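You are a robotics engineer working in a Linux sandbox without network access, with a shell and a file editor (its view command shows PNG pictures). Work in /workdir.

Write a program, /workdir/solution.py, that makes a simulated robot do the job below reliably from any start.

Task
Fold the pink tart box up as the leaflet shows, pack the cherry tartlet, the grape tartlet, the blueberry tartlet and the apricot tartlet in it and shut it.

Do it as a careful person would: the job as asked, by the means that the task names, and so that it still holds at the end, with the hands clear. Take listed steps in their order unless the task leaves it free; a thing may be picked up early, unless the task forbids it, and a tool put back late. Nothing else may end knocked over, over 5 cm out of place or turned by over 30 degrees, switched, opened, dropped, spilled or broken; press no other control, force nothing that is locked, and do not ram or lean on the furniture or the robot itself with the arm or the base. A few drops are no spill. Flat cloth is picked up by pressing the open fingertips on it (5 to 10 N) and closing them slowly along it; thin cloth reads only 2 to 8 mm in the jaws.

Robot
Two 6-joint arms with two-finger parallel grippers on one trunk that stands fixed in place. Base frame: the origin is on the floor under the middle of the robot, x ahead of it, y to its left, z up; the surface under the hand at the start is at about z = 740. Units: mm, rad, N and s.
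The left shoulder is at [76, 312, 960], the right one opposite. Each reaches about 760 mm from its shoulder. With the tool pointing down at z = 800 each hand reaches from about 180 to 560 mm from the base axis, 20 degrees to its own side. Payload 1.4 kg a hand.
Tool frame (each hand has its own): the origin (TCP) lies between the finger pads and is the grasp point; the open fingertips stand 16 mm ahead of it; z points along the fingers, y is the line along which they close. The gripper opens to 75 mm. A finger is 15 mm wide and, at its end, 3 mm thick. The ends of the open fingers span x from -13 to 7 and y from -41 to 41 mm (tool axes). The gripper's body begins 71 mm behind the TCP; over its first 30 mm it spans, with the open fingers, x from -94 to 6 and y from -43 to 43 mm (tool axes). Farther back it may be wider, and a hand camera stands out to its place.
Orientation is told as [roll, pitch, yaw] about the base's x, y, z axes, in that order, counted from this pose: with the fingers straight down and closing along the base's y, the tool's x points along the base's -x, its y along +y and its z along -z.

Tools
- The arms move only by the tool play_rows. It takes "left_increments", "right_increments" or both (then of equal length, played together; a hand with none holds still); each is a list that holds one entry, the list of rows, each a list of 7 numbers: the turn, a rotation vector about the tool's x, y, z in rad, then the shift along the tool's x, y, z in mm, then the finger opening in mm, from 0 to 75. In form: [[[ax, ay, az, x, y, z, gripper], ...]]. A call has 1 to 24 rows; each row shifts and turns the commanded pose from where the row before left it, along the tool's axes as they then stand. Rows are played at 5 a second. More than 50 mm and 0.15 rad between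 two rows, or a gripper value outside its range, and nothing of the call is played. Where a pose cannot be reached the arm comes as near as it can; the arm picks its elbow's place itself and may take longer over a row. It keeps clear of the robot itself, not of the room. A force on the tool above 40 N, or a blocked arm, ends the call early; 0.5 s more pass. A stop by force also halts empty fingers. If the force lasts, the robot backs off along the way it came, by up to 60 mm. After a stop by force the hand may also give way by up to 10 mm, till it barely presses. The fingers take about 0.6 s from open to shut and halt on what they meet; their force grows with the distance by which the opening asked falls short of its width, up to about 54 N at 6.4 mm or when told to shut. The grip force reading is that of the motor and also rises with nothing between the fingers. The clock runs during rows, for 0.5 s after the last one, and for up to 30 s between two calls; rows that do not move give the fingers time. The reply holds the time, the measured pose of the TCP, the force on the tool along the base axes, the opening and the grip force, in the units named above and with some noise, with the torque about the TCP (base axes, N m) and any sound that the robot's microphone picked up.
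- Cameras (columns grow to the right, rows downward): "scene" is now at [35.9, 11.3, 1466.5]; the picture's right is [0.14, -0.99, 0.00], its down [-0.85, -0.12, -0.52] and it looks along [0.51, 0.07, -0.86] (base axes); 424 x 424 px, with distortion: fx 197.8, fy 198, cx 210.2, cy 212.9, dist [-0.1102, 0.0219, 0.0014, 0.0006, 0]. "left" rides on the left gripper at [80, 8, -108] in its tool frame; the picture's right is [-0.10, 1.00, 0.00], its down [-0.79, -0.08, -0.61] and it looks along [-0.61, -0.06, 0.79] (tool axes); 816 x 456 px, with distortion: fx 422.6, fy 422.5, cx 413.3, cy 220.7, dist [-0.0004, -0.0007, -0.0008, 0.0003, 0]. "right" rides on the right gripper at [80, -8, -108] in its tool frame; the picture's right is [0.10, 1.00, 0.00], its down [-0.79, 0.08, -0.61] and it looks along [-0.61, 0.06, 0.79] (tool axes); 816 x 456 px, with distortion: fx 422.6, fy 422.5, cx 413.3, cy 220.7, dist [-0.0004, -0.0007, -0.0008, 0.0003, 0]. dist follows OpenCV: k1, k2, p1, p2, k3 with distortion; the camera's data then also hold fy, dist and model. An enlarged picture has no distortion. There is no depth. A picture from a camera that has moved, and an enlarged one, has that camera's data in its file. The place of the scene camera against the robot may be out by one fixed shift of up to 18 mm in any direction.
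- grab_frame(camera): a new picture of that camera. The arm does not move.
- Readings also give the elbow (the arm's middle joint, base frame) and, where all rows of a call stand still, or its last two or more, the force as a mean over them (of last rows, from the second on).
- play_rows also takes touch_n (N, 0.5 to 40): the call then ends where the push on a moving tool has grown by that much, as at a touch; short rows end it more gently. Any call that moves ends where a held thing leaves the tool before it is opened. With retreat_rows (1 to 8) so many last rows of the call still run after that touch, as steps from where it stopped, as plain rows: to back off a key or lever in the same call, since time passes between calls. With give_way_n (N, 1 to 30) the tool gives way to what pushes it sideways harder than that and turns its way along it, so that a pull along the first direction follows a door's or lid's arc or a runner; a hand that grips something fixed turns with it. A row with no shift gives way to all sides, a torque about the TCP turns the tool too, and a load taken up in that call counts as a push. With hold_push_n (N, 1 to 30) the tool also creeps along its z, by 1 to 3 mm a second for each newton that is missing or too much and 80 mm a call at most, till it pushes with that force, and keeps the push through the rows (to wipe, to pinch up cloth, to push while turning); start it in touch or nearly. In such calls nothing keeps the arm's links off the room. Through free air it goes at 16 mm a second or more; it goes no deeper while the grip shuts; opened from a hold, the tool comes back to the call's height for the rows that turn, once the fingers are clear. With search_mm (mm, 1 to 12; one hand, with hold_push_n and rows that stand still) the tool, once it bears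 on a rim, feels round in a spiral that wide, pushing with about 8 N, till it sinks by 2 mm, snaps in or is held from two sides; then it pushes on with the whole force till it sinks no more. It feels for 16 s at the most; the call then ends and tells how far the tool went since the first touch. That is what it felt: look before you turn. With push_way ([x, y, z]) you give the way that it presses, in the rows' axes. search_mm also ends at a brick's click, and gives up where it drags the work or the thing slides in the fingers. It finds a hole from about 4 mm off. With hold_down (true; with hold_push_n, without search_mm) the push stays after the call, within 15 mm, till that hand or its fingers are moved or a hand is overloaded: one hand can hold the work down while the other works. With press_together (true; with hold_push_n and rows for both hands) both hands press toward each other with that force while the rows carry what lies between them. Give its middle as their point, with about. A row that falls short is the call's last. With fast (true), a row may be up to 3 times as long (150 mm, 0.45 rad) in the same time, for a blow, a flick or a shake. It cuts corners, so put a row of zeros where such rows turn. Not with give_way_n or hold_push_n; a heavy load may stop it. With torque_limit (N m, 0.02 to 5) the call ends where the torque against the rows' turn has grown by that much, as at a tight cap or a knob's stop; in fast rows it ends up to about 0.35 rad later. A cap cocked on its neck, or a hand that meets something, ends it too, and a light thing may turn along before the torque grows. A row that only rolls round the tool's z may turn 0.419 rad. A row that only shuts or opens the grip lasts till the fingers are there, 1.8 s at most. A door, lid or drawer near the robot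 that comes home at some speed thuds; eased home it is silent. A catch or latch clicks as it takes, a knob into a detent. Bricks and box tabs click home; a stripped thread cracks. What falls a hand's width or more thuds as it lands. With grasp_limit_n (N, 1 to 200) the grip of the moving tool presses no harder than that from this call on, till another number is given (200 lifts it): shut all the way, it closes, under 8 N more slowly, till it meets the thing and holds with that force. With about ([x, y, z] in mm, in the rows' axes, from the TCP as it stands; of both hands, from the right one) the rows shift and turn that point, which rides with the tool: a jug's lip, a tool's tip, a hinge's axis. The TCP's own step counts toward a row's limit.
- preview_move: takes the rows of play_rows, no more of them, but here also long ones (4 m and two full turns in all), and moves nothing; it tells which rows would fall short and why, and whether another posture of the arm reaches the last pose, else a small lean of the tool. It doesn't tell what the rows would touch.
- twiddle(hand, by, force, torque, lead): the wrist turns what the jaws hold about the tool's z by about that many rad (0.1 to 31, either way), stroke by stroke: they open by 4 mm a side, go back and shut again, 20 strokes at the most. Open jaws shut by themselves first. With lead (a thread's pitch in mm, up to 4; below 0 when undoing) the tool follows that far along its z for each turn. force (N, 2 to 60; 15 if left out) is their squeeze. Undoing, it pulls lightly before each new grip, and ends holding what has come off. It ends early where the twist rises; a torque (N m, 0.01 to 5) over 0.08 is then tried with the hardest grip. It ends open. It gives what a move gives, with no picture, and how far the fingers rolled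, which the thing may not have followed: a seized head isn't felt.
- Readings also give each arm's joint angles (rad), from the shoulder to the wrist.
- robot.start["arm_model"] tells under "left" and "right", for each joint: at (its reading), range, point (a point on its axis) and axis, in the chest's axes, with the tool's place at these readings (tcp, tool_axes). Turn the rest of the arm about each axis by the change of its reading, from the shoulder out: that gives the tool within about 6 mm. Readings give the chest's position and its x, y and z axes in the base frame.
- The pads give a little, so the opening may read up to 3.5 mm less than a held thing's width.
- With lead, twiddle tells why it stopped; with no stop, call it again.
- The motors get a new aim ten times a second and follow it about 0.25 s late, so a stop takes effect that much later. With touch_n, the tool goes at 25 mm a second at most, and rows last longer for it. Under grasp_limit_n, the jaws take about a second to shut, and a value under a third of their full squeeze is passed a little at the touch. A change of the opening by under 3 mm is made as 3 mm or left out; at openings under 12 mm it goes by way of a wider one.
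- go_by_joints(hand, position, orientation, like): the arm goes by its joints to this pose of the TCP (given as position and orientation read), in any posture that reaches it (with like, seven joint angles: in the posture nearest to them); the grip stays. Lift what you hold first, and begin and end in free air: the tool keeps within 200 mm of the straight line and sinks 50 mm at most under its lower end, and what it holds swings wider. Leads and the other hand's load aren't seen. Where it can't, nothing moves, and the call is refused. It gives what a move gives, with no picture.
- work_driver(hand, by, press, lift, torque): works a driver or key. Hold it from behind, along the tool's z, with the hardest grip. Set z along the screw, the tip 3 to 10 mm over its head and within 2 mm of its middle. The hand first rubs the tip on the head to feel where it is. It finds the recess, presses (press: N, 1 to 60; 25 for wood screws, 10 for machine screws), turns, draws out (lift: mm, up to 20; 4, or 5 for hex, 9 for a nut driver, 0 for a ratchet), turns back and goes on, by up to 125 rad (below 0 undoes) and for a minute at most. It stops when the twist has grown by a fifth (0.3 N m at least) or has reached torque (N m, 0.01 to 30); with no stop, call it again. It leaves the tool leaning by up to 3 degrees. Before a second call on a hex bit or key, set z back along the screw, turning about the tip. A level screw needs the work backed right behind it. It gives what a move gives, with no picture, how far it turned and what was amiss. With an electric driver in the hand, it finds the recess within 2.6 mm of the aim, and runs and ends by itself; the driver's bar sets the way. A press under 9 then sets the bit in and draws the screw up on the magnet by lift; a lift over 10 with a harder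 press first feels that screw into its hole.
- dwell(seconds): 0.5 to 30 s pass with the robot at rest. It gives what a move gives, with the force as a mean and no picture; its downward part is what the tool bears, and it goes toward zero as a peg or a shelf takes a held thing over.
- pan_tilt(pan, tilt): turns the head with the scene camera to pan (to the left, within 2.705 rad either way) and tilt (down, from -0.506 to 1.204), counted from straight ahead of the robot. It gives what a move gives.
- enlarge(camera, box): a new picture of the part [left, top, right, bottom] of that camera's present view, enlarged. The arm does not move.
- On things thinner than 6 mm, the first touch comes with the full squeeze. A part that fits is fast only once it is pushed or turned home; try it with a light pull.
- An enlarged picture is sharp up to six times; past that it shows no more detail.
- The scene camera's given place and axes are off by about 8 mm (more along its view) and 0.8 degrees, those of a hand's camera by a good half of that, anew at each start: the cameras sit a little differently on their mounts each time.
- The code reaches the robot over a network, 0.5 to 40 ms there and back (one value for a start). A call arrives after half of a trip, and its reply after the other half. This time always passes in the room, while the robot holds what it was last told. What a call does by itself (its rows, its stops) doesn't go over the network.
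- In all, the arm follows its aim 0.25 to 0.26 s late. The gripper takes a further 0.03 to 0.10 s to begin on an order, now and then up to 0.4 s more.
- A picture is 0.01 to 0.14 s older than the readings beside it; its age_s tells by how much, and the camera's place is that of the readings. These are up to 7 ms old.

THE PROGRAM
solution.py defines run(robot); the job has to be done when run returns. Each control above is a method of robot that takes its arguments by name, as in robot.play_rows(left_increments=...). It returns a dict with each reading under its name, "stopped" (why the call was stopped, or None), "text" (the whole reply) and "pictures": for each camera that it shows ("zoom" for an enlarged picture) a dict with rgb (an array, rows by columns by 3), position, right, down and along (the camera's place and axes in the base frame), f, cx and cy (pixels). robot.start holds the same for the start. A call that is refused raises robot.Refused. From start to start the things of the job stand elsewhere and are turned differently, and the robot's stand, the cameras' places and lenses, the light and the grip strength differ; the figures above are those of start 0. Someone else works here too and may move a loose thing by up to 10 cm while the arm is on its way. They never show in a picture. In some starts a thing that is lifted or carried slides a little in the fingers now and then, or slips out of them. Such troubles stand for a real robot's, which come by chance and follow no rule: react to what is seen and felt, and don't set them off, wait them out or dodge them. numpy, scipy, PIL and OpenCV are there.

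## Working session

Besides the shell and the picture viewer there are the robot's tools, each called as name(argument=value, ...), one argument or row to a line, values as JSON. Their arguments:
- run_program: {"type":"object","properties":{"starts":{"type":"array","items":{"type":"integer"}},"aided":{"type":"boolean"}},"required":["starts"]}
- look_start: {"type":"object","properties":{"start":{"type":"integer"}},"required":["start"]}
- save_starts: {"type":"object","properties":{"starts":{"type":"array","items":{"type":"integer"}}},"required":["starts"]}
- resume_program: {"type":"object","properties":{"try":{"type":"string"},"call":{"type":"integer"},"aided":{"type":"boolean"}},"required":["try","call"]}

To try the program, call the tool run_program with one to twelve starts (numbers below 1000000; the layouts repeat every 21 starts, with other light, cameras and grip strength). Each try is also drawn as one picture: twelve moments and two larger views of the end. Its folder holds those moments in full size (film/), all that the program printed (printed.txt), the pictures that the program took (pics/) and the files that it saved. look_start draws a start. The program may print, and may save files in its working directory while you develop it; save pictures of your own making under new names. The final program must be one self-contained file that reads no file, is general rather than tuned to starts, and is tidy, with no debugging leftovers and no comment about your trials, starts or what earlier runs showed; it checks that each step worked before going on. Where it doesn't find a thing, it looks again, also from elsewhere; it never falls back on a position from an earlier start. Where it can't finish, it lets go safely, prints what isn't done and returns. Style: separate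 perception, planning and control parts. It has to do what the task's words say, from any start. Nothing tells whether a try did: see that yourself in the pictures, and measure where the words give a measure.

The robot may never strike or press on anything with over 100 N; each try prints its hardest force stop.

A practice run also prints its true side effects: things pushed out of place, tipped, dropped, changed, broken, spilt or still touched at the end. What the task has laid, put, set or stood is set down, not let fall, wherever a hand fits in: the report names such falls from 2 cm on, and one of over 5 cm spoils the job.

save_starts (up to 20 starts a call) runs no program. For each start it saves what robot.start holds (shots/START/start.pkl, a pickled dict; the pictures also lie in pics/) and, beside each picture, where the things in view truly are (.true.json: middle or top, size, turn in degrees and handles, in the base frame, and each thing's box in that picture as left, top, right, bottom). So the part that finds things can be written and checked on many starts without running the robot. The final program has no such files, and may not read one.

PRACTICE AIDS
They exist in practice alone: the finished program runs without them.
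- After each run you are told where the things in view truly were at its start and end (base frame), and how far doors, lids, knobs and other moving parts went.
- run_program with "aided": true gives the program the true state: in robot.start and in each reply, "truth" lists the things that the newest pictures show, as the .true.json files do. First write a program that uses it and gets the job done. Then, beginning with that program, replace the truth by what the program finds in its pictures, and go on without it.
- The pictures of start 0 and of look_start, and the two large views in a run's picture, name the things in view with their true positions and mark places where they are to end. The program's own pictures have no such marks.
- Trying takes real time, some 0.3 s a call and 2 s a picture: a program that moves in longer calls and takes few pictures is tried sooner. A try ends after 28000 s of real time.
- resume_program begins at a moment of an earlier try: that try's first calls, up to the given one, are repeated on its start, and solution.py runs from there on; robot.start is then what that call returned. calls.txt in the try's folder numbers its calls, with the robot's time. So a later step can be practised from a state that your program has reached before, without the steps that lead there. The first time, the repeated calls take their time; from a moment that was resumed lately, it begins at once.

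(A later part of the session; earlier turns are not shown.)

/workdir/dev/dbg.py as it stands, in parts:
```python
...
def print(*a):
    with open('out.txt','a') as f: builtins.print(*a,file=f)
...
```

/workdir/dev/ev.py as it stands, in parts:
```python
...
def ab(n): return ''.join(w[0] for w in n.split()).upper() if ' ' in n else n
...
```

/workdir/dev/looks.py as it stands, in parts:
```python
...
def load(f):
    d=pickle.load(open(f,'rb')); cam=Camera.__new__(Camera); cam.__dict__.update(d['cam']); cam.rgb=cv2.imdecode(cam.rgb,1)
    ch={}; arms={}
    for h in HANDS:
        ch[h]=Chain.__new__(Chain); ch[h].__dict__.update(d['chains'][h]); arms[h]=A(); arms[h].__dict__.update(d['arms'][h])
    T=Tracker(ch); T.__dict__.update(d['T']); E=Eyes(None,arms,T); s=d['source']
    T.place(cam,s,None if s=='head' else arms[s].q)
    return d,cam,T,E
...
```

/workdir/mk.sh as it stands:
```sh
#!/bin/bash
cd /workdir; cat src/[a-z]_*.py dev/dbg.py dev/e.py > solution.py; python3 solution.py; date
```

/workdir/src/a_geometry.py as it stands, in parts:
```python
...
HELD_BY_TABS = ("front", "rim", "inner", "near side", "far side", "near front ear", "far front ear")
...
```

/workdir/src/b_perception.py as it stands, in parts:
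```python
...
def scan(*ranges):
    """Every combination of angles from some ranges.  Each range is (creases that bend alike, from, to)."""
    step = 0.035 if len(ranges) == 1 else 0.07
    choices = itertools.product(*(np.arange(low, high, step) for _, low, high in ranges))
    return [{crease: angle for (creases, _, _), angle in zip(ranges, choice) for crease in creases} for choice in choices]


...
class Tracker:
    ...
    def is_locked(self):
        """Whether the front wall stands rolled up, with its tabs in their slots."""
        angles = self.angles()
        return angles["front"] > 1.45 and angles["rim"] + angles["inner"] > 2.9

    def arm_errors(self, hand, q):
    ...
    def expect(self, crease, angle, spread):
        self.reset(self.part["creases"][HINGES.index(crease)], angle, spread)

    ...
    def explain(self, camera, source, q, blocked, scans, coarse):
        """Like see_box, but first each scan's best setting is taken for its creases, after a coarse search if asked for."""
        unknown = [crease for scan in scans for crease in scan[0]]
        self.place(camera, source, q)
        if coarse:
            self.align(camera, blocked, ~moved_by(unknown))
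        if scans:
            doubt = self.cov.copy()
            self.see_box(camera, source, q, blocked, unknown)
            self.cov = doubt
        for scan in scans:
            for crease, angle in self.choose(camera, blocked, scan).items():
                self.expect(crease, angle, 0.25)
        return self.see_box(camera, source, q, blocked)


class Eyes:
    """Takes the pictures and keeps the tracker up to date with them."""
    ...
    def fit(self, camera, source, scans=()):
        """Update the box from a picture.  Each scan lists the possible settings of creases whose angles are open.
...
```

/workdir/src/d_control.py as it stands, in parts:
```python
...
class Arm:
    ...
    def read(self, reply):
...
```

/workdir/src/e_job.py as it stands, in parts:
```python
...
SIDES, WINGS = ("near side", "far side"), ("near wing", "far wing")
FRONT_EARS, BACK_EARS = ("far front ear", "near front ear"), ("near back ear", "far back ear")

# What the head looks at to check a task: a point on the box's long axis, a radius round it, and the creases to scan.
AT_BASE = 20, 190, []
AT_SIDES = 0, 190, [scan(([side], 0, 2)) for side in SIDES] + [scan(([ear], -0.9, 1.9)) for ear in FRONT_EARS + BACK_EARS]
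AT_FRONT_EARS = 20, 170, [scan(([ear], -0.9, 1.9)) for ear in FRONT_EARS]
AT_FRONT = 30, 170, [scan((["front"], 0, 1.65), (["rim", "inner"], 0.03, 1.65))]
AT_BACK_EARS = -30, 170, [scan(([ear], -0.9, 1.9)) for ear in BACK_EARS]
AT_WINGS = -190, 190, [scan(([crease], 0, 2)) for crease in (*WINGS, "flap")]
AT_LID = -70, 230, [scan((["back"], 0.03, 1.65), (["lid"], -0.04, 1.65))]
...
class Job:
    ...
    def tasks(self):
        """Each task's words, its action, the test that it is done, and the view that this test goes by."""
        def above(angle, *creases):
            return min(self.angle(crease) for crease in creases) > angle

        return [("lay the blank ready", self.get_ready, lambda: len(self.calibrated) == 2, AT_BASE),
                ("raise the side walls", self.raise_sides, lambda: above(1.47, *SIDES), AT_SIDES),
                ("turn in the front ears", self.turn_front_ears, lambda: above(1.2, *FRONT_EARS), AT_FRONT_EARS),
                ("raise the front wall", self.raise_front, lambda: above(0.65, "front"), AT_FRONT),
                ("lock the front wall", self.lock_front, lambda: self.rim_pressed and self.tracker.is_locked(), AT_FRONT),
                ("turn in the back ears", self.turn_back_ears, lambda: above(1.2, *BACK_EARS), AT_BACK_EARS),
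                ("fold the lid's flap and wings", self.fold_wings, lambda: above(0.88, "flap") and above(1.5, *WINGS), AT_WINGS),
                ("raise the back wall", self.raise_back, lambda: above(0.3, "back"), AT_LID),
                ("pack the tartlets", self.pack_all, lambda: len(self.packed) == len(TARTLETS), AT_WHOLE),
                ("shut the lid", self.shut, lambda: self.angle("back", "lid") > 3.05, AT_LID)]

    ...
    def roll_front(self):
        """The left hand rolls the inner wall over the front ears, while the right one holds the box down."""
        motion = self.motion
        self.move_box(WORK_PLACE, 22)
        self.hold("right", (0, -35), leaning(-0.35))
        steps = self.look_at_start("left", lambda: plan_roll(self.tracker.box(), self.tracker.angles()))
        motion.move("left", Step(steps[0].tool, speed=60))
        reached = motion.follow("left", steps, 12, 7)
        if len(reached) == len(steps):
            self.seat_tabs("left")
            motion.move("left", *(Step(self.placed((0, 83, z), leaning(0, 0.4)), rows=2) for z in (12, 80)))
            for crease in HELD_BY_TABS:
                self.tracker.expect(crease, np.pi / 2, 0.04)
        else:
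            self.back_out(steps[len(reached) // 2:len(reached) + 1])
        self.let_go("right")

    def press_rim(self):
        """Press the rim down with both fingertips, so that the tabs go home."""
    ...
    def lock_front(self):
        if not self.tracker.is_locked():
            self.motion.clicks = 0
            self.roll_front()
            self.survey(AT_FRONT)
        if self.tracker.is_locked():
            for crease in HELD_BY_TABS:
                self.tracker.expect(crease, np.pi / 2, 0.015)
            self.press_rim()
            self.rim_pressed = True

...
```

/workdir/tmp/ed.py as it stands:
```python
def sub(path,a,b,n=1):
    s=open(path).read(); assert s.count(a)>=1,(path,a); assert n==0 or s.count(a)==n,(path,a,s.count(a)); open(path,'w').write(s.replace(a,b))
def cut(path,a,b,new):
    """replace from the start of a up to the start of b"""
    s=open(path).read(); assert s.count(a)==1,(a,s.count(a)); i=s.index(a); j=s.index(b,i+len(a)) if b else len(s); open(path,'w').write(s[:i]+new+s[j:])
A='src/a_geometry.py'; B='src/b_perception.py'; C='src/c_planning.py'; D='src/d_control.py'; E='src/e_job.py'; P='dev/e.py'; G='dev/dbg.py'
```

run_program(
  starts=[5,2,6,13],
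  aided=true,
)

```text
start 5: the program ran to its end; ended at 629 s after 376 calls; force stops 1, the hardest at 40 N; side effects: none; picture: runs/077_start5/film.png
truly, at the start (base frame, mm): pink tart box middle [460.0, -291.0, 742.0], turned 180.0 degrees; cherry tartlet middle [388.0, 201.0, 762.0], turned -144.0 degrees; pink tart box inside top [460.0, -293.0, 743.0], turned 180.0 degrees; grape tartlet middle [318.0, 150.0, 762.0], turned -121.0 degrees; blueberry tartlet middle [446.0, 119.0, 762.0], turned -98.0 degrees; apricot tartlet middle [376.0, 69.0, 762.0], turned -75.0 degrees; pastry board middle [382.0, 135.0, 746.0], turned -144.0 degrees; pink tart box right front ear middle [354.0, -179.0, 741.0], turned to 0.0 degrees (shut 90.0, open 0.0); pink tart box right side middle [354.0, -291.0, 742.0], turned to -0.0 degrees (shut 90.0, open 0.0); pink tart box wall top middle [460.0, -152.0, 741.0], turned to -0.0 degrees (shut 90.0, open 0.0); pink tart box front wall middle [460.0, -180.0, 741.0], turned to 0.0 degrees (shut 90.0, open 0.0); pink tart box inner wall middle [460.0, -125.0, 741.0], turned to -0.0 degrees (shut 90.0, open 0.0); pink tart box right back ear middle [354.0, -402.0, 742.0], turned to -0.0 degrees (shut 90.0, open 0.0); pink tart box left front ear middle [566.0, -179.0, 741.0], turned to 0.0 degrees (shut 90.0, open 0.0); pink tart box back wall middle [460.0, -403.0, 742.0], turned to -0.0 degrees (shut 90.0, open 0.0); pink tart box left side middle [566.0, -292.0, 742.0], turned to -0.0 degrees (shut 90.0, open 0.0)
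truly, at the end (base frame, mm): pink tart box middle [398.0, -196.0, 742.0], turned -176.0 degrees; cherry tartlet middle [388.0, 201.0, 762.0], turned -144.0 degrees; pink tart box inside top [398.0, -198.0, 743.0], turned -176.0 degrees; grape tartlet middle [318.0, 150.0, 762.0], turned -121.0 degrees; blueberry tartlet middle [446.0, 119.0, 762.0], turned -98.0 degrees; apricot tartlet middle [376.0, 69.0, 762.0], turned -75.0 degrees; pink tart box right lid wing middle [317.0, -423.0, 742.0], turned to 0.1 degrees (shut 90.0, open 0.0); pink tart box right back ear middle [316.0, -312.0, 766.0], turned to -17.5 degrees (shut 90.0, open 0.0); pink tart box lid middle [413.0, -413.0, 741.0], turned to 0.0 degrees (shut 90.0, open 0.0); pink tart box lid flap middle [420.0, -514.0, 742.0], turned to 0.0 degrees (shut 90.0, open 0.0); pink tart box back wall middle [406.0, -307.0, 741.0], turned to -0.0 degrees (shut 90.0, open 0.0); pink tart box right side middle [317.0, -202.0, 766.0], turned to 90.0 degrees (shut 90.0, open 0.0); pink tart box left back ear middle [490.0, -301.0, 766.0], turned to -4.9 degrees (shut 90.0, open 0.0); pink tart box left lid wing middle [509.0, -410.0, 742.0], turned to 0.0 degrees (shut 90.0, open 0.0); pink tart box right front ear middle [340.0, -117.0, 766.0], turned to 89.6 degrees (shut 90.0, open 0.0); pastry board middle [382.0, 135.0, 746.0], turned -144.0 degrees
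truly, parts that move: pink tart box right front ear turns from 90 (shut) to 0 (open) degrees: 0 at the start, -78.7 to 155.9 on the way, 89.6 at the end; pink tart box right side turns from 90 (shut) to 0 (open) degrees: -0 at the start, -0 to 161.3 on the way, 90 at the end; pink tart box wall top turns from 90 (shut) to 0 (open) degrees: -0 at the start, -0.2 to 98.3 on the way, 80 at the end; pink tart box front wall turns from 90 (shut) to 0 (open) degrees: 0 at the start, 0 to 91.2 on the way, 89.5 at the end; pink tart box inner wall turns from 90 (shut) to 0 (open) degrees: -0 at the start, -0 to 110.2 on the way, 99 at the end; pink tart box right back ear turns from 90 (shut) to 0 (open) degrees: -0 at the start, -78.6 to 0.1 on the way, -17.5 at the end; pink tart box left front ear turns from 90 (shut) to 0 (open) degrees: 0 at the start, -20.4 to 152.9 on the way, 89.6 at the end; pink tart box back wall turns from 90 (shut) to 0 (open) degrees: -0 at the start, -1.1 to 0.4 on the way, -0 at the end

start 2: the program ran to its end; ended at 1125 s after 693 calls; force stops 0; side effects: none; picture: runs/077_start2/film.png
truly, at the start (base frame, mm): pink tart box middle [460.0, -191.0, 742.0], turned 180.0 degrees; cherry tartlet middle [446.0, 250.0, 762.0], turned 151.0 degrees; pink tart box inside top [460.0, -193.0, 743.0], turned 180.0 degrees; grape tartlet middle [370.0, 292.0, 762.0], turned 174.0 degrees; blueberry tartlet middle [398.0, 163.0, 762.0], turned -163.0 degrees; apricot tartlet middle [323.0, 204.0, 762.0], turned -140.0 degrees; pink tart box right front ear middle [354.0, -79.0, 741.0], turned to 0.0 degrees (shut 90.0, open 0.0); pink tart box right side middle [354.0, -191.0, 742.0], turned to -0.0 degrees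 (shut 90.0, open 0.0); pink tart box wall top middle [460.0, -52.0, 741.0], turned to -0.0 degrees (shut 90.0, open 0.0); pink tart box front wall middle [460.0, -80.0, 741.0], turned to 0.0 degrees (shut 90.0, open 0.0); pink tart box inner wall middle [460.0, -25.0, 741.0], turned to -0.0 degrees (shut 90.0, open 0.0); pink tart box right back ear middle [354.0, -302.0, 742.0], turned to -0.0 degrees (shut 90.0, open 0.0); pastry board middle [384.0, 227.0, 746.0], turned 151.0 degrees; pink tart box left front ear middle [566.0, -79.0, 741.0], turned to 0.0 degrees (shut 90.0, open 0.0); pink tart box back wall middle [460.0, -303.0, 742.0], turned to -0.0 degrees (shut 90.0, open 0.0); pink tart box left side middle [566.0, -192.0, 742.0], turned to -0.0 degrees (shut 90.0, open 0.0)
truly, at the end (base frame, mm): pink tart box middle [374.0, -128.0, 741.0], turned 180.0 degrees; pink tart box inside top [374.0, -130.0, 743.0], turned 180.0 degrees; blueberry tartlet middle [340.0, -163.0, 753.0], turned 119.0 degrees; apricot tartlet middle [407.0, -165.0, 753.0], turned -165.0 degrees; pink tart box right back ear middle [319.0, -211.0, 766.0], turned to 89.4 degrees (shut 90.0, open 0.0); pink tart box back wall middle [373.0, -216.0, 766.0], turned to 87.6 degrees (shut 90.0, open 0.0); pastry board middle [390.0, 225.0, 746.0], turned 151.0 degrees; pink tart box left back ear middle [427.0, -212.0, 766.0], turned to 89.4 degrees (shut 90.0, open 0.0); pink tart box right lid wing middle [297.0, -132.0, 768.0], turned to 90.9 degrees (shut 90.0, open 0.0); pink tart box right side middle [292.0, -127.0, 766.0], turned to 89.9 degrees (shut 90.0, open 0.0); pink tart box lid middle [374.0, -135.0, 787.0], turned to 94.7 degrees (shut 90.0, open 0.0); pink tart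 box left lid wing middle [451.0, -133.0, 768.0], turned to 90.1 degrees (shut 90.0, open 0.0); pink tart box left side middle [455.0, -128.0, 766.0], turned to 90.1 degrees (shut 90.0, open 0.0); pink tart box wall top middle [374.0, -44.0, 790.0], turned to 91.8 degrees (shut 90.0, open 0.0); pink tart box lid flap middle [374.0, -53.0, 764.0], turned to 85.0 degrees (shut 90.0, open 0.0); pink tart box inner wall middle [374.0, -48.0, 766.0], turned to 87.4 degrees (shut 90.0, open 0.0)
truly, parts that move: pink tart box right front ear turns from 90 (shut) to 0 (open) degrees: 0 at the start, -78.9 to 157.7 on the way, 89.6 at the end; pink tart box right side turns from 90 (shut) to 0 (open) degrees: -0 at the start, -0 to 161.5 on the way, 89.9 at the end; pink tart box wall top turns from 90 (shut) to 0 (open) degrees: -0 at the start, -0.2 to 98.3 on the way, 91.8 at the end; pink tart box front wall turns from 90 (shut) to 0 (open) degrees: 0 at the start, 0 to 91.3 on the way, 89.4 at the end; pink tart box inner wall turns from 90 (shut) to 0 (open) degrees: -0 at the start, -0 to 110.6 on the way, 87.4 at the end; pink tart box right back ear turns from 90 (shut) to 0 (open) degrees: -0 at the start, -78.9 to 151.4 on the way, 89.4 at the end; pink tart box left front ear turns from 90 (shut) to 0 (open) degrees: 0 at the start, -18.4 to 146.4 on the way, 89.6 at the end; pink tart box back wall turns from 90 (shut) to 0 (open) degrees: -0 at the start, -0.7 to 90.5 on the way, 87.6 at the end

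start 6: the program ran to its end; ended at 1142 s after 711 calls; force stops 0; side effects: none; picture: runs/077_start6/film.png
truly, at the start (base frame, mm): pink tart box middle [410.0, -92.0, 742.0], turned -180.0 degrees; cherry tartlet middle [359.0, 411.0, 762.0], turned -124.0 degrees; pink tart box inside top [410.0, -94.0, 743.0], turned -180.0 degrees; grape tartlet middle [311.0, 340.0, 762.0], turned -101.0 degrees; blueberry tartlet middle [442.0, 356.0, 762.0], turned -78.0 degrees; apricot tartlet middle [394.0, 284.0, 762.0], turned -55.0 degrees; pink tart box right front ear middle [304.0, 20.0, 741.0], turned to 0.0 degrees (shut 90.0, open 0.0); pink tart box right side middle [304.0, -92.0, 742.0], turned to -0.0 degrees (shut 90.0, open 0.0); pink tart box front wall middle [410.0, 19.0, 741.0], turned to 0.0 degrees (shut 90.0, open 0.0); pink tart box wall top middle [410.0, 47.0, 741.0], turned to -0.0 degrees (shut 90.0, open 0.0); pink tart box inner wall middle [409.0, 74.0, 741.0], turned to -0.0 degrees (shut 90.0, open 0.0); pastry board middle [377.0, 348.0, 746.0], turned -124.0 degrees; pink tart box right back ear middle [304.0, -203.0, 742.0], turned to -0.0 degrees (shut 90.0, open 0.0); pink tart box back wall middle [410.0, -204.0, 742.0], turned to -0.0 degrees (shut 90.0, open 0.0); pink tart box left front ear middle [516.0, 20.0, 741.0], turned to 0.0 degrees (shut 90.0, open 0.0); pink tart box left side middle [516.0, -92.0, 742.0], turned to -0.0 degrees (shut 90.0, open 0.0)
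truly, at the end (base frame, mm): pink tart box middle [387.0, -122.0, 741.0], turned -179.0 degrees; pink tart box inside top [387.0, -124.0, 743.0], turned -179.0 degrees; blueberry tartlet middle [356.0, -163.0, 753.0], turned 175.0 degrees; apricot tartlet middle [422.0, -159.0, 753.0], turned -95.0 degrees; pastry board middle [377.0, 348.0, 746.0], turned -124.0 degrees; pink tart box right back ear middle [335.0, -206.0, 766.0], turned to 89.4 degrees (shut 90.0, open 0.0); pink tart box back wall middle [389.0, -209.0, 766.0], turned to 87.6 degrees (shut 90.0, open 0.0); pink tart box left back ear middle [443.0, -204.0, 766.0], turned to 89.7 degrees (shut 90.0, open 0.0); pink tart box right lid wing middle [311.0, -128.0, 768.0], turned to 93.9 degrees (shut 90.0, open 0.0); pink tart box right side middle [305.0, -124.0, 766.0], turned to 89.8 degrees (shut 90.0, open 0.0); pink tart box lid middle [387.0, -129.0, 787.0], turned to 94.7 degrees (shut 90.0, open 0.0); pink tart box left lid wing middle [464.0, -125.0, 768.0], turned to 89.5 degrees (shut 90.0, open 0.0); pink tart box left side middle [468.0, -120.0, 766.0], turned to 89.6 degrees (shut 90.0, open 0.0); pink tart box right front ear middle [333.0, -40.0, 766.0], turned to 89.6 degrees (shut 90.0, open 0.0); pink tart box wall top middle [385.0, -38.0, 790.0], turned to 90.7 degrees (shut 90.0, open 0.0)
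truly, parts that move: pink tart box right front ear turns from 90 (shut) to 0 (open) degrees: 0 at the start, -78.9 to 153.1 on the way, 89.6 at the end; pink tart box right side turns from 90 (shut) to 0 (open) degrees: -0 at the start, -0 to 161.1 on the way, 89.8 at the end; pink tart box front wall turns from 90 (shut) to 0 (open) degrees: 0 at the start, 0 to 90.7 on the way, 89.4 at the end; pink tart box wall top turns from 90 (shut) to 0 (open) degrees: -0 at the start, -0.2 to 98.3 on the way, 90.7 at the end; pink tart box inner wall turns from 90 (shut) to 0 (open) degrees: -0 at the start, -0 to 111.4 on the way, 88.5 at the end; pink tart box right back ear turns from 90 (shut) to 0 (open) degrees: -0 at the start, -77.9 to 148.5 on the way, 89.4 at the end; pink tart box back wall turns from 90 (shut) to 0 (open) degrees: -0 at the start, -0.9 to 90.5 on the way, 87.6 at the end; pink tart box left front ear turns from 90 (shut) to 0 (open) degrees: 0 at the start, -17.8 to 153.3 on the way, 89.6 at the end

start 13: the program ran to its end; ended at 619 s after 359 calls; force stops 0; side effects: none; picture: runs/077_start13/film.png
truly, at the start (base frame, mm): pink tart box middle [510.0, -142.0, 742.0], turned 180.0 degrees; cherry tartlet middle [547.0, 182.0, 762.0], turned 100.0 degrees; grape tartlet middle [532.0, 267.0, 762.0], turned 123.0 degrees; blueberry tartlet middle [448.0, 164.0, 762.0], turned 146.0 degrees; apricot tartlet middle [433.0, 249.0, 762.0], turned 169.0 degrees; pink tart box right front ear middle [404.0, -29.0, 741.0], turned to 0.0 degrees (shut 90.0, open 0.0); pink tart box right side middle [404.0, -141.0, 742.0], turned to -0.0 degrees (shut 90.0, open 0.0); pink tart box front wall middle [510.0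, -30.0, 741.0], turned to 0.0 degrees (shut 90.0, open 0.0); pink tart box wall top middle [510.0, -2.0, 741.0], turned to -0.0 degrees (shut 90.0, open 0.0); pink tart box right back ear middle [404.0, -252.0, 742.0], turned to -0.0 degrees (shut 90.0, open 0.0); pink tart box inner wall middle [510.0, 25.0, 741.0], turned to -0.0 degrees (shut 90.0, open 0.0); pink tart box back wall middle [510.0, -253.0, 742.0], turned to -0.0 degrees (shut 90.0, open 0.0); pastry board middle [490.0, 216.0, 746.0], turned 100.0 degrees; pink tart box left front ear middle [616.0, -29.0, 741.0], turned to 0.0 degrees (shut 90.0, open 0.0); pink tart box right lid wing middle [414.0, -362.0, 741.0], turned to 0.0 degrees (shut 90.0, open 0.0); pink tart box left side middle [616.0, -142.0, 742.0], turned to -0.0 degrees (shut 90.0, open 0.0)
truly, at the end (base frame, mm): pink tart box middle [395.0, -190.0, 742.0], turned 179.0 degrees; cherry tartlet middle [547.0, 182.0, 762.0], turned 100.0 degrees; pink tart box inside top [395.0, -192.0, 743.0], turned 179.0 degrees; grape tartlet middle [532.0, 267.0, 762.0], turned 123.0 degrees; blueberry tartlet middle [448.0, 164.0, 762.0], turned 146.0 degrees; apricot tartlet middle [433.0, 249.0, 762.0], turned 169.0 degrees; pink tart box right lid wing middle [295.0, -409.0, 742.0], turned to 0.1 degrees (shut 90.0, open 0.0); pink tart box right back ear middle [304.0, -298.0, 766.0], turned to -17.1 degrees (shut 90.0, open 0.0); pink tart box lid middle [392.0, -407.0, 742.0], turned to -0.0 degrees (shut 90.0, open 0.0); pink tart box lid flap middle [390.0, -509.0, 742.0], turned to 0.0 degrees (shut 90.0, open 0.0); pink tart box back wall middle [393.0, -301.0, 742.0], turned to 0.0 degrees (shut 90.0, open 0.0); pink tart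 box right side middle [314.0, -189.0, 766.0], turned to 91.0 degrees (shut 90.0, open 0.0); pink tart box left lid wing middle [488.0, -412.0, 742.0], turned to 0.0 degrees (shut 90.0, open 0.0); pink tart box left back ear middle [478.0, -302.0, 766.0], turned to -6.2 degrees (shut 90.0, open 0.0); pink tart box right front ear middle [345.0, -106.0, 766.0], turned to 89.6 degrees (shut 90.0, open 0.0); pastry board middle [490.0, 216.0, 746.0], turned 100.0 degrees
truly, parts that move: pink tart box right front ear turns from 90 (shut) to 0 (open) degrees: 0 at the start, -78.4 to 156.7 on the way, 89.6 at the end; pink tart box right side turns from 90 (shut) to 0 (open) degrees: -0 at the start, -0 to 160.8 on the way, 91 at the end; pink tart box front wall turns from 90 (shut) to 0 (open) degrees: 0 at the start, -0.9 to 90.7 on the way, 89.5 at the end; pink tart box wall top turns from 90 (shut) to 0 (open) degrees: -0 at the start, -0.2 to 98.5 on the way, 80.2 at the end; pink tart box right back ear turns from 90 (shut) to 0 (open) degrees: -0 at the start, -76.9 to -0 on the way, -17.1 at the end; pink tart box inner wall turns from 90 (shut) to 0 (open) degrees: -0 at the start, -0 to 110.8 on the way, 98.8 at the end; pink tart box back wall turns from 90 (shut) to 0 (open) degrees: -0 at the start, -0.8 to 0.2 on the way, 0 at the end; pink tart box left front ear turns from 90 (shut) to 0 (open) degrees: 0 at the start, -25.9 to 154.1 on the way, 89.6 at the end
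```

```bash
cd /workdir; for s in 5 13; do echo "### $s"; sed -n '/raise the front wall/,$p' runs/077_start$s/out.txt | grep -v "^#" | cut -c1-170; done; echo; sed -n '/raise the front wall/,$p' runs/077_start5/out.txt | grep -v "^  look" | cut -c1-150 | sed -n 14,50p
```

```text
### 5
== CP 287 t=479 raise the front wall | (396,-192,1)y4 NS=90 NFE=89 NBE=-18 FBE=-5 
  look#291 l 0.96 90 err(11,6,0) NBE=-41/-18!
squeeze 12 24.5 11.6 (396,-192,1)y4 NS=90 FS=90 NFE=90 FFE=90 NBE=-18 FBE=-5 front=90 rim=97 inner=60 
squeeze 22 23.9 17.7 (396,-192,1)y4 NS=90 FS=90 NFE=90 FFE=90 NBE=-18 FBE=-5 front=90 rim=95 inner=63 
squeeze 35 20.0 31.7 (396,-192,1)y4 NS=90 FS=90 NFE=90 FFE=90 NBE=-18 FBE=-5 front=90 rim=82 inner=82 
squeeze 50 8.8 41.5 (396,-192,1)y4 NS=90 FS=90 NFE=90 FFE=90 NBE=-18 FBE=-5 front=90 rim=70 inner=110 
   SOUND 323 heard: click, click ['heard']
  look#330 h 0.91 230 err(10,6,1) front=89/90 rim=47/80! inner=43/99! NBE=-39/-18! score
  look#331 h 0.91 230 err(10,6,1) front=89/90 rim=48/80! inner=42/99! NBE=-34/-18! score
  look#335 l 0.81 39c err(10,6,1) rim=48/80! inner=42/99! NBE=-34/-18!
  look#345 h 0.92 231 err(10,6,1) front=89/90 rim=48/80! inner=42/99! NBE=-29/-18! score
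  look#346 h 0.99 249 err(10,6,0) front=89/90 rim=48/80! inner=42/99! score
  look#350 l 0.80 40c err(10,6,0) rim=49/80! inner=41/99!
  look#360 h 0.99 249 err(10,6,0) front=89/90 rim=49/80! inner=42/99! score
  look#361 h 0.99 249 err(10,7,0) front=89/90 rim=49/80! inner=42/99! score
  look#365 l 0.81 38c err(11,6,0) rim=49/80! inner=42/99!
  look#375 h 0.99 245 err(11,6,0) front=89/90 rim=47/80! inner=43/99! score
  look#376 h 0.99 247 err(11,6,0) front=89/90 rim=48/80! inner=42/99! score
FAILED it did not work in four tries ['exp:2325', 'carry_out:1529']
END 376 627.4 (398,-196,2)y4 NS=90 NFE=90 NBE=-18 FBE=-5 
### 13
== CP 269 t=465 raise the front wall | (394,-189,2)y-1 NS=91 NFE=89 NBE=-17 FBE=-6 
  look#273 l 0.87 85c err(10,5,1) NBE=-40/-17!
squeeze 12 24.9 10.3 (394,-189,1)y-1 NS=91 FS=90 NFE=90 FFE=90 NBE=-17 FBE=-6 front=90 rim=97 inner=61 
squeeze 22 23.8 17.2 (394,-189,1)y-1 NS=91 FS=90 NFE=90 FFE=90 NBE=-17 FBE=-6 front=90 rim=94 inner=65 
squeeze 35 13.4 23.6 (395,-189,1)y-1 NS=91 FS=89 NFE=90 FFE=90 NBE=-17 FBE=-6 front=90 rim=69 inner=104 
squeeze 50 8.7 43.4 (395,-189,1)y-1 NS=91 FS=89 NFE=90 FFE=90 NBE=-17 FBE=-6 front=90 rim=69 inner=111 
   SOUND 304 heard: click, click ['heard']
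squeeze 12 9.0 25.8 (395,-189,1)y-1 NS=91 FS=89 NFE=90 FFE=90 NBE=-17 FBE=-6 front=90 rim=80 inner=101 
  look#315 h 0.90 226 err(10,5,1) front=89/90 rim=49/80! inner=44/99! NBE=-39/-17! score
  look#316 h 0.90 225 err(10,5,1) front=89/90 rim=49/80! inner=44/99! NBE=-36/-17! score
  look#320 l 0.83 40c err(10,5,1) rim=49/80! inner=44/99! NBE=-36/-17!
  look#330 h 0.90 226 err(10,5,1) front=89/90 rim=53/80! inner=48/99! NBE=-32/-17! score
  look#331 h 0.92 228 err(10,5,1) front=89/90 rim=51/80! inner=47/99! NBE=-29/-17! score
  look#335 l 0.90 45 err(10,5,1) rim=50/80! inner=49/99! NBE=-28/-17!
  look#344 h 0.98 242 err(10,5,1) front=89/90 rim=52/80! inner=47/99! score
  look#345 h 0.98 239 err(10,5,1) front=89/90 rim=54/80! inner=50/99! score
  look#349 l 0.92 47 err(10,5,1) rim=54/80! inner=49/99!
  look#358 h 0.96 241 err(10,5,1) front=90/90 rim=60/80! inner=62/99! score
  look#359 h 0.97 247 err(11,5,1) front=90/90 rim=49/80! inner=47/99! score
FAILED it did not work in four tries ['exp:2325', 'carry_out:1529']
END 359 617.8 (395,-190,2)y-1 NS=91 NFE=90 NBE=-17 FBE=-6 

#303 roll_front l[-7 59 90][-6 88 49] e[-6 -6 12] F[-2 7 2] g51/2 | rim=25 inner=13 
#304 roll_front l[-5 59 89][-4 89 48] e[-4 -5 11] F[-5 6 5] g51/1 | rim=26 
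#305 roll_front l[-1 60 84][-1 90 43] e[-1 -5 7] F[-2 2 6] g51/1 | NFE=104 FFE=99 rim=30 
#306 roll_front l[0 60 81][0 91 40] e[0 -4 3] F[-2 1 7] g51/1 | NFE=102 FFE=98 rim=33 
#307 roll_front l[1 54 69][2 91 29] e[2 -2 -3] F[-6 5 6] g54/1 | NFE=100 FFE=96 rim=54 
#308 roll_front l[2 51 62][2 93 28] e[2 0 -4] F[-1 -1 1] g54/2 | FS=86 NFE=94 rim=66 
#309 roll_front l[1 51 55][0 95 30] e[1 2 -2] F[-0 -0 1] g50/1 | FS=87 NFE=90 FFE=98 rim=76 
#310 roll_front l[1 51 51][1 98 32] e[1 5 1] F[-4 4 5] g50/1 | FS=88 rim=82 inner=12 
#311 roll_front l[1 50 43][1 95 30] e[1 4 0] F[-4 7 5] g46/1 | FS=90 FFE=94 rim=96 
#312 roll_front l[1 47 39][0 90 31] e[0 -0 4] F[-4 7 6] g44/0 | rim=98 inner=14 
#313 roll_front l[1 46 32][1 89 28] e[1 -2 5] F[-4 7 6] g44/1 | FFE=92 inner=23 
#314 roll_front l[2 52 24][2 89 22] e[2 -1 4] F[-5 8 6] g37/2 | FFE=92 inner=38 
#315 roll_front l[3 58 17][3 89 16] e[3 -2 2] F[-4 9 4] g31/2 | inner=51 
squeeze 12 24.5 11.6 (396,-192,1)y4 NS=90 FS=90 NFE=90 FFE=90 NBE=-18 FBE=-5 front=90 rim=97 inner=60 
squeeze 22 23.9 17.7 (396,-192,1)y4 NS=90 FS=90 NFE=90 FFE=90 NBE=-18 FBE=-5 front=90 rim=95 inner=63 
squeeze 35 20.0 31.7 (396,-192,1)y4 NS=90 FS=90 NFE=90 FFE=90 NBE=-18 FBE=-5 front=90 rim=82 inner=82 
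squeeze 50 8.8 41.5 (396,-192,1)y4 NS=90 FS=90 NFE=90 FFE=90 NBE=-18 FBE=-5 front=90 rim=70 inner=110 
   SOUND 323 heard: click, click ['heard']
#323 seat_tabs l[2 82 3][2 91 3] e[-2 1 -6] F[-1 -2 20] g10/11 | (397,-192,1)y4 rim=80 inner=100 
#324 seat_tabs l[2 80 5][2 90 6] e[1 -1 2] F[-1 -1 12] g9/10 | 
#326 roll_front l[3 69 74][3 100 75] e[3 2 -6] F[2 -3 -1] g30/0 | front=90 inner=99 
#327 let_go r[7 -33 82] e[5 2 4] F[-1 0 -2] g0/41 | (397,-192,2)y4 
#333 hold r[0 -34 3] e[0 1 0] F[-2 -1 26] g0/41 | (397,-192,1)y4 
#336 roll_front l[-7 73 62][-8 102 9] e[-4 3 -6] F[-4 2 2] g60/0 | 
#337 roll_front l[-6 73 63][-6 102 10] e[-2 2 -5] F[-3 2 3] g60/0 | 
#338 roll_front l[5 60 56][4 89 3] e[5 11 0] F[-7 14 9] g60/0 | 
#339 roll_front l[6 59 56][4 87 3] e[5 10 -0] F[-7 19 13] g60/0 | (397,-193,2)y4 
#340 retrace l[-7 75 60][-7 104 7] e[-3 4 -8] F[2 -2 -3] g60/0 | (397,-193,1)y4 
#341 back_out l[-0 121 149][2 149 96] e[4 -0 1] F[-1 -0 -3] g60/0 | 
#342 let_go r[4 -32 81] e[4 3 3] F[-1 -1 -2] g0/40 | (397,-193,2)y4 
#348 hold r[-2 -34 3] e[-2 1 0] F[-3 -2 25] g0/40 | (397,-193,1)y4 
#351 roll_front l[-6 73 65][-7 102 12] e[-3 2 -3] F[-3 3 2] g60/0 | 
#352 roll_front l[-5 72 66][-5 101 13] e[-2 1 -2] F[-4 3 4] g60/0 | 
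#353 roll_front l[5 59 56][3 88 3] e[4 11 -0] F[-7 14 9] g60/0 | 
#354 roll_front l[4 59 56][3 88 3] e[3 10 -0] F[-8 21 14] g60/0 | (397,-194,1)y4 
#355 retrace l[-5 70 64][-3 99 11] e[-0 -0 -4] F[2 -3 -3] g60/0 | 
#356 back_out l[1 122 149][2 150 96] e[5 1 2] F[-1 -1 -2] g60/0 | 
```

```bash
cd /workdir && cat > dev/lk.sh <<'EOF'
#!/bin/bash
# doubtful looks, troubles and checkpoints
for d in "$@"; do echo "### $d"; awk '/^== CP/{sub(/ \|.*/,""); printf "\n%s:",$0; next} /^  look/{ if ($0~/!/ || $3<0.8) {sub(/^  look/,""); sub(/ score/,""); printf " [%s]",$0}; next} /^#|^squeeze|^  (held|over|down|set|grasp|tarts)|SOUND|^slope/{next} {printf "\n   %s",$0}' $d/out.txt | cut -c1-${W:-700}; echo; done
EOF
chmod +x dev/lk.sh; dev/lk.sh runs/077_start2 runs/077_start6; for s in 5 13; do dev/lk.sh runs/077_start$s | head -6; done
```

```text
### runs/077_start2

== CP 33 t=50 lay the blank ready: [#150 r 1.00 58 err(5,-2,-1) NFE=-0/-43! NBE=0/-43!]
== CP 175 t=307 raise the side walls: [#206 l 0.84 117c err(2,-4,-0) NBE=-43/-6!] [#226 h 0.82 264c err(4,-4,0) FFE=88/82 NFE=90/90 NBE=-43/-18!]
== CP 226 t=386 turn in the front ears: [#232 l 0.96 142 err(4,-5,-0) NBE=-43/-18!] [#259 h 0.92 278 err(5,-4,0) front=47/49 rim=7/1 inner=-2/1 NBE=-41/-18!]
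== CP 259 t=439 raise the front wall: [#271 r 0.97 263 err(3,-4,1) NBE=-41/-18!] [#275 l 0.91 85 err(4,-5,0) NBE=-41/-18!] [#311 h 0.91 224 err(4,-4,0) front=89/90 rim=94/80! inner=94/99 NBE=-38/-18!] [#313 r 0.98 52 err(4,-4,0) rim=90/80! inner=90/99! NBE=-38/-18!] [#321 h 0.90 223 err(4,-4,0) front=89/89 rim=84/92! inner=83/87 NBE=-33/-18!]
== CP 321 t=532 lock the front wall: [#326 r 0.93 114 err(4,-3,0) rim=84/92! NBE=-31/-18!] [#342 r 0.83 71c err(5,-4,0) rim=84/92!] [#361 h 0.97 282 err(4,-3,0) rim=82/92! inner=82/87 FBE=92/92 NBE=86/86]
== CP 361 t=590 turn in the back ears: [#363 r 0.96 79 err(4,-3,0) rim=82/92! inner=82/87] [#370 r 0.95 83 err(3,-4,0) rim=82/92! inner=82/87 flap=21/16] [#377 r 0.98 83 err(2,-5,0) rim=82/92! inner=82/87 flap=38/36] [#384 r 0.97 87 err(2,-5,0) rim=82/92! inner=82/87 flap=63/62] [#386 r 1.00 77 err(2,-5,0) rim=82/92! inner=82/87] [#393 r 1.00 64 err(2,-6,0) rim=82/92! inner=82/87 NW=-1/0] [#399 r 1.00 62 err(3,-5,-0) rim=82/92! inner=82/87 NW=18/17] [#406 r 1.00 63 err(1,-5,0) rim=82/92! inner=82/87 NW=36/35] [#413 r 1.00 62 err(2,-6,0) rim=82/92! inner=82/87 NW=61/60] [#420 r 0.99 97 err(3,-5,0) rim=82/92! inner=82/87 NW=91/92] [#422 r 1.00 64 err(3,-5,0) rim=82/92! inner=82/87] [#429 r 1.0
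== CP 471 t=803 fold the lid's flap and wings: [#476 r 0.96 160 err(4,-3,0) rim=82/92! inner=82/87] [#505 h 0.98 379 err(4,-4,-0) rim=81/92! inner=81/87! back=35/34 lid=-2/-1]
== CP 505 t=857 raise the back wall: [#515 r 0.94 292 err(6,-2,-0) rim=81/92! inner=81/87!] [#535 l 0.97 64 err(3,-2,-0) rim=81/92! inner=81/87!] [#545 l 0.69 54c err(5,-5,0) rim=81/92! inner=81/87!] [#564 l 0.84 77c err(4,-5,-0) rim=81/92! inner=81/87!] [#573 l 0.92 145c err(8,-6,0) rim=81/92! inner=81/87!] [#591 l 0.99 73c err(2,-7,-0) rim=81/92! inner=81/87!] [#600 l 0.96 93c err(3,-2,0) rim=81/92! inner=81/87!] [#619 l 0.95 54 err(4,-4,-0) rim=81/92! inner=81/87!] [#629 l 0.99 161 err(4,-3,-0) rim=81/92! inner=81/87!] [#632 h 0.95 405 err(3,-3,0) rim=82/92! inner=82/87]
== CP 632 t=1043 pack the tartlets: [#634 l 0.93 158 err(3,-3,0) rim=82/92! inner=82/87] [#667 l 0.82 66c err(1,-4,-0) rim=82/92! inner=82/87 NBE=86/90] [#670 l 0.97 106 err(2,-4,-0) rim=74/92! NBE=86/90] [#693 h 0.92 254 err(3,-4,-0) rim=72/92! inner=78/87! back=88/88 lid=95/95 flap=90/85 FS=95/90]
== CP 693 t=1125 shut the lid:
   END 693 1124.8 (374,-128,1)y0 NS=90 FS=90 NFE=90 NBE=89 FBE=89 back=88 lid=95 NW=91 FW=90 

### runs/077_start6

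== CP 41 t=63 lay the blank ready: [#151 r 1.00 59 err(6,-6,-1) NFE=-0/-44! NBE=0/-44!]
== CP 173 t=299 raise the side walls: [#208 l 0.84 124c err(2,-7,-1) NBE=-44/-4!] [#228 h 0.87 272c err(4,-6,-0) FFE=87/87 NFE=87/87 NBE=-43/-16!]
== CP 228 t=381 turn in the front ears: [#237 l 0.97 145 err(4,-5,-0) NBE=-43/-16!] [#263 h 0.89 277 err(4,-6,-0) front=47/49 rim=4/1 inner=1/1 NBE=-43/-18!]
== CP 263 t=436 raise the front wall: [#267 l 0.92 82 err(4,-6,-0) NBE=-43/-18!] [#300 h 0.91 228 err(4,-7,-0) front=89/90 rim=94/80! inner=94/99 NBE=-39/-18!] [#302 r 0.96 50 err(4,-7,-0) rim=90/80! inner=90/99! NBE=-39/-18!] [#312 h 0.91 228 err(5,-7,-0) front=89/89 rim=94/91 inner=94/88 NBE=-35/-18!]
== CP 312 t=508 lock the front wall: [#317 r 0.94 118c err(3,-7,-1) inner=94/88 NBE=-34/-18!]
== CP 352 t=567 turn in the back ears:
== CP 464 t=785 fold the lid's flap and wings:
== CP 516 t=864 raise the back wall: [#530 r 0.92 324 err(7,-4,-1) rim=100/91! inner=100/88!] [#552 l 1.00 62 err(5,-4,-1) rim=100/91! inner=100/88!] [#562 l 0.99 74 err(5,-4,-1) rim=100/91! inner=100/88!] [#577 l 0.89 227c err(5,-5,-1) rim=95/91 inner=95/88!] [#587 l 0.96 246 err(5,-5,-1) inner=99/88!] [#606 l 0.99 71 err(5,-5,-1) inner=99/88!] [#616 l 0.97 88 err(5,-5,-1) inner=99/88!] [#631 l 0.98 61 err(5,-5,-1) inner=99/88!] [#641 l 0.89 155 err(5,-5,-1) inner=99/88!] [#644 h 0.97 412 err(5,-6,-0) inner=101/88!]
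== CP 644 t=1053 pack the tartlets: [#646 l 0.82 155c err(5,-6,-0) inner=101/88!] [#675 l 0.79 69c err(5,-6,-2) rim=86/91 inner=103/88! NBE=85/90] [#678 l 0.74 99c err(5,-6,-1) rim=85/91 inner=103/88! NBE=85/90] [#711 h 0.82 246c err(5,-6,-0) rim=86/91 inner=103/88! back=89/88 lid=92/95 NBE=85/89]
== CP 711 t=1142 shut the lid:
   END 711 1142.1 (387,-122,1)y1 NS=90 FS=90 NFE=90 NBE=89 FBE=90 back=88 lid=95 NW=94 FW=90 

### runs/077_start5

== CP 41 t=64 lay the blank ready:
   Folding the near side: a move was cut short (stopped in row 8 (right hand): the force on the tool passed its limit at 40 N (the readings are from after the stop); the commanded pose is now the measured one). [#149 r 1.00 45 err(12,10,0) NFE=-0/-43! NBE=0/-43!] [#178 r 0.00 0 err(10,8,0) ]
== CP 201 t=345 raise the side walls: [#232 l 0.78 124c err(7,4,0) NBE=-43/-5!] [#252 h 0.87 275c err(11,6,0) FFE=87/87 NFE=88/89 NBE=-42/-18!]
== CP 252 t=425 turn in the front ears: [#261 l 0.95 142 err(9,5,-0) NBE=-42/-18!] [#287 h 0.90 284 err(11,6,0) front=47/49 rim=5/1 inner=-0/1 NBE=-41/-18!]
### runs/077_start13

== CP 41 t=63 lay the blank ready: [#160 r 1.00 60 err(11,4,1) NFE=-0/-43! NBE=0/-42!]
== CP 186 t=333 raise the side walls: [#217 l 0.76 122c err(8,4,1) NBE=-42/-5!] [#237 h 0.87 270c err(10,6,1) FFE=88/88 NFE=89/89 NBE=-41/-17!]
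== CP 237 t=412 turn in the front ears: [#243 l 0.88 141 err(9,5,0) NBE=-41/-17!] [#269 h 0.91 284 err(11,5,1) front=47/49 rim=4/1 inner=2/1 NBE=-40/-17!]
== CP 269 t=465 raise the front wall: [#273 l 0.87 85c err(10,5,1) NBE=-40/-17!] [#315 h 0.90 226 err(10,5,1) front=89/90 rim=49/80! inner=44/99! NBE=-39/-17!] [#316 h 0.90 225 err(10,5,1) front=89/90 rim=49/80! inner=44/99! NBE=-36/-17!] [#320 l 0.83 40c err(10,5,1) rim=49/80! inner=44/99! NBE=-36/-17!] [#330 h 0.90 226 err(10,5,1) front=89/90 rim=53/80! inner=48/99! NBE=-32/-17!] [#331 h 0.92 228 err(10,5,1) front=89/90 rim=51/80! inner=47/99! NBE=-29/-17!] [#335 l 0.90 45 err(10,5,1) rim=50/80! inner=49/99! NBE=-28/-17!] [#344 h 0.98 242 err(10,5,1) front=89/90 rim=52/80! inner=47/99!] [#345 h 0.98 239 err(10,5,1) front=89/90 rim=54/80! inner=50/99!] [#349 l 0.92 47 err(10,5,1) rim=54/80!
```

View /workdir/runs/077_start6/film.png

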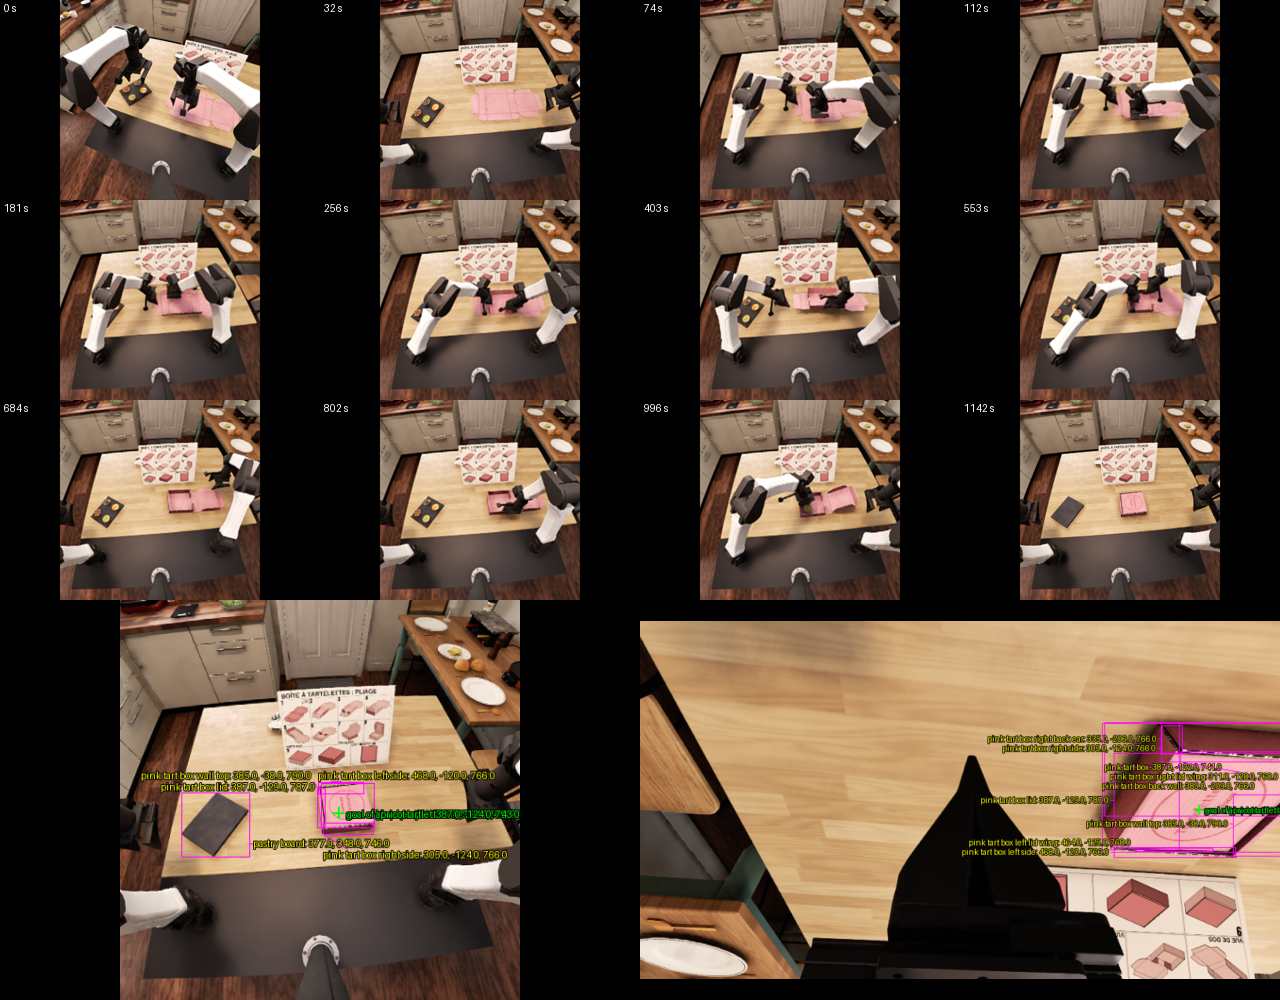

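```bash
cd /workdir && grep -h SOUND runs/077_start{2,6}/out.txt; python3 - <<'EOF'
exec(open('tmp/ed.py').read())
sub(B,'''        """Whether the front wall stands rolled up, with its tabs in their slots."""
        angles = self.angles()
        return angles["front"] > 1.45 and angles["rim"] + angles["inner"] > 2.9
''','''        """Whether the tabs hold the front wall: without them it springs back from upright."""
        return self.angles()["front"] > 1.45
''')
sub(B,'''                self.expect(crease, angle, 0.25)
''','''                self.expect(crease, angle, 0.25)
        if "front" in unknown and self.is_locked():
            for crease in HELD_BY_TABS:
                self.expect(crease, np.pi / 2, 0.05 if crease == "front" else 0.012)
''')
cut(E,"AT_BASE = ","AT_WINGS = ",'''EAR_SCANS = [scan(([ear], -0.9, 1.9)) for ear in FRONT_EARS + BACK_EARS]
LOCKED = dict.fromkeys(("front", "rim", "inner"), np.pi / 2)
AT_BASE = 20, 190, []
AT_SIDES = 0, 190, [scan(([side], 0, 2)) for side in SIDES] + EAR_SCANS
AT_EARS = 0, 180, EAR_SCANS
AT_FRONT = 10, 180, [scan((["front"], 0, 1.3), (["rim", "inner"], 0.03, 1.25)) + [LOCKED]] + EAR_SCANS[2:]
AT_BACK_EARS = -30, 170, EAR_SCANS[2:]
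''')
sub(E,"AT_FRONT_EARS)","AT_EARS)")
sub(E,'''            for crease in HELD_BY_TABS:
                self.tracker.expect(crease, np.pi / 2, 0.015)
            self.press_rim()''','''            self.press_rim()''')
sub(E,'''# What the head looks at to check a task: a point on the box's long axis, a radius round it, and the creases to scan.
EAR_SCANS = [scan(([ear], -0.9, 1.9)) for ear in FRONT_EARS + BACK_EARS]
LOCKED = dict.fromkeys(("front", "rim", "inner"), np.pi / 2)
''','''EAR_SCANS = [scan(([ear], -0.9, 1.9)) for ear in FRONT_EARS + BACK_EARS]
LOCKED = dict.fromkeys(("front", "rim", "inner"), np.pi / 2)

# What the head looks at to check a task: a point on the box's long axis, a radius round it, and the creases to scan.
''')
EOF
cat > tmp/y.py <<'EOF'
exec(open('/workdir/dev/ev.py').read().split("if __name__")[0])
for f in ('5/look0287','5/look0330','13/look0315','13/look0269','2/look0311','6/look0300','6/look0312'):
    d,cam,T,E=load(f'/workdir/runs/077_start{f}.pkl'); T.expect('front',0.8,0.1); T.expect('rim',0.5,0.1); T.expect('inner',0.5,0.1);t0=time.time()
    r=E.fit(cam,'head',AT_FRONT[2]); print(f,round(r,2),{ab(k):(round(np.degrees(v)),d['truth'][k]) for k,v in T.angles().items() if k in LOCKED or k in BACK_EARS},round(time.time()-t0,1))
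EOF
python3 tmp/y.py; ./mk.sh && python3 dev/dry.py 5 | cut -c1-50
```

```text
   SOUND 304 heard: click, click ['heard']
   SOUND 293 heard: click, click ['heard']
5/look0287 0.97 {'front': (47, 48.9), 'rim': (5, 1.4), 'inner': (0, 1.4), 'FBE': (-5, -4.9), 'NBE': (-18, -17.5)} 0.9
5/look0330 0.98 {'front': (90, 89.5), 'rim': (90, 79.9), 'inner': (90, 99.1), 'FBE': (-5, -4.9), 'NBE': (-18, -17.5)} 0.9
13/look0315 0.9 {'front': (84, 89.5), 'rim': (56, 80.2), 'inner': (55, 98.8), 'FBE': (-6, -6.2), 'NBE': (-18, -17.1)} 0.9
13/look0269 0.97 {'front': (47, 49.3), 'rim': (4, 1.4), 'inner': (3, 1.4), 'FBE': (-6, -6.2), 'NBE': (-18, -17.1)} 0.9
2/look0311 1.0 {'front': (90, 89.5), 'rim': (90, 80.1), 'inner': (90, 99.0), 'FBE': (-4, -4.0), 'NBE': (-19, -17.9)} 1.8
6/look0300 0.91 {'front': (84, 89.5), 'rim': (71, 80.3), 'inner': (68, 98.7), 'FBE': (-2, -2.9), 'NBE': (-19, -17.7)} 0.9
6/look0312 0.91 {'front': (84, 89.4), 'rim': (70, 90.9), 'inner': (68, 88.2), 'FBE': (-2, -2.9), 'NBE': (-19, -17.7)} 0.9
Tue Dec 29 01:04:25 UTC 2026
5 ok 683 s; lowest over y>0/35: carry_out/raise_si
 margins carry_out/pack_all/move_box 0.13 carry_ou
```

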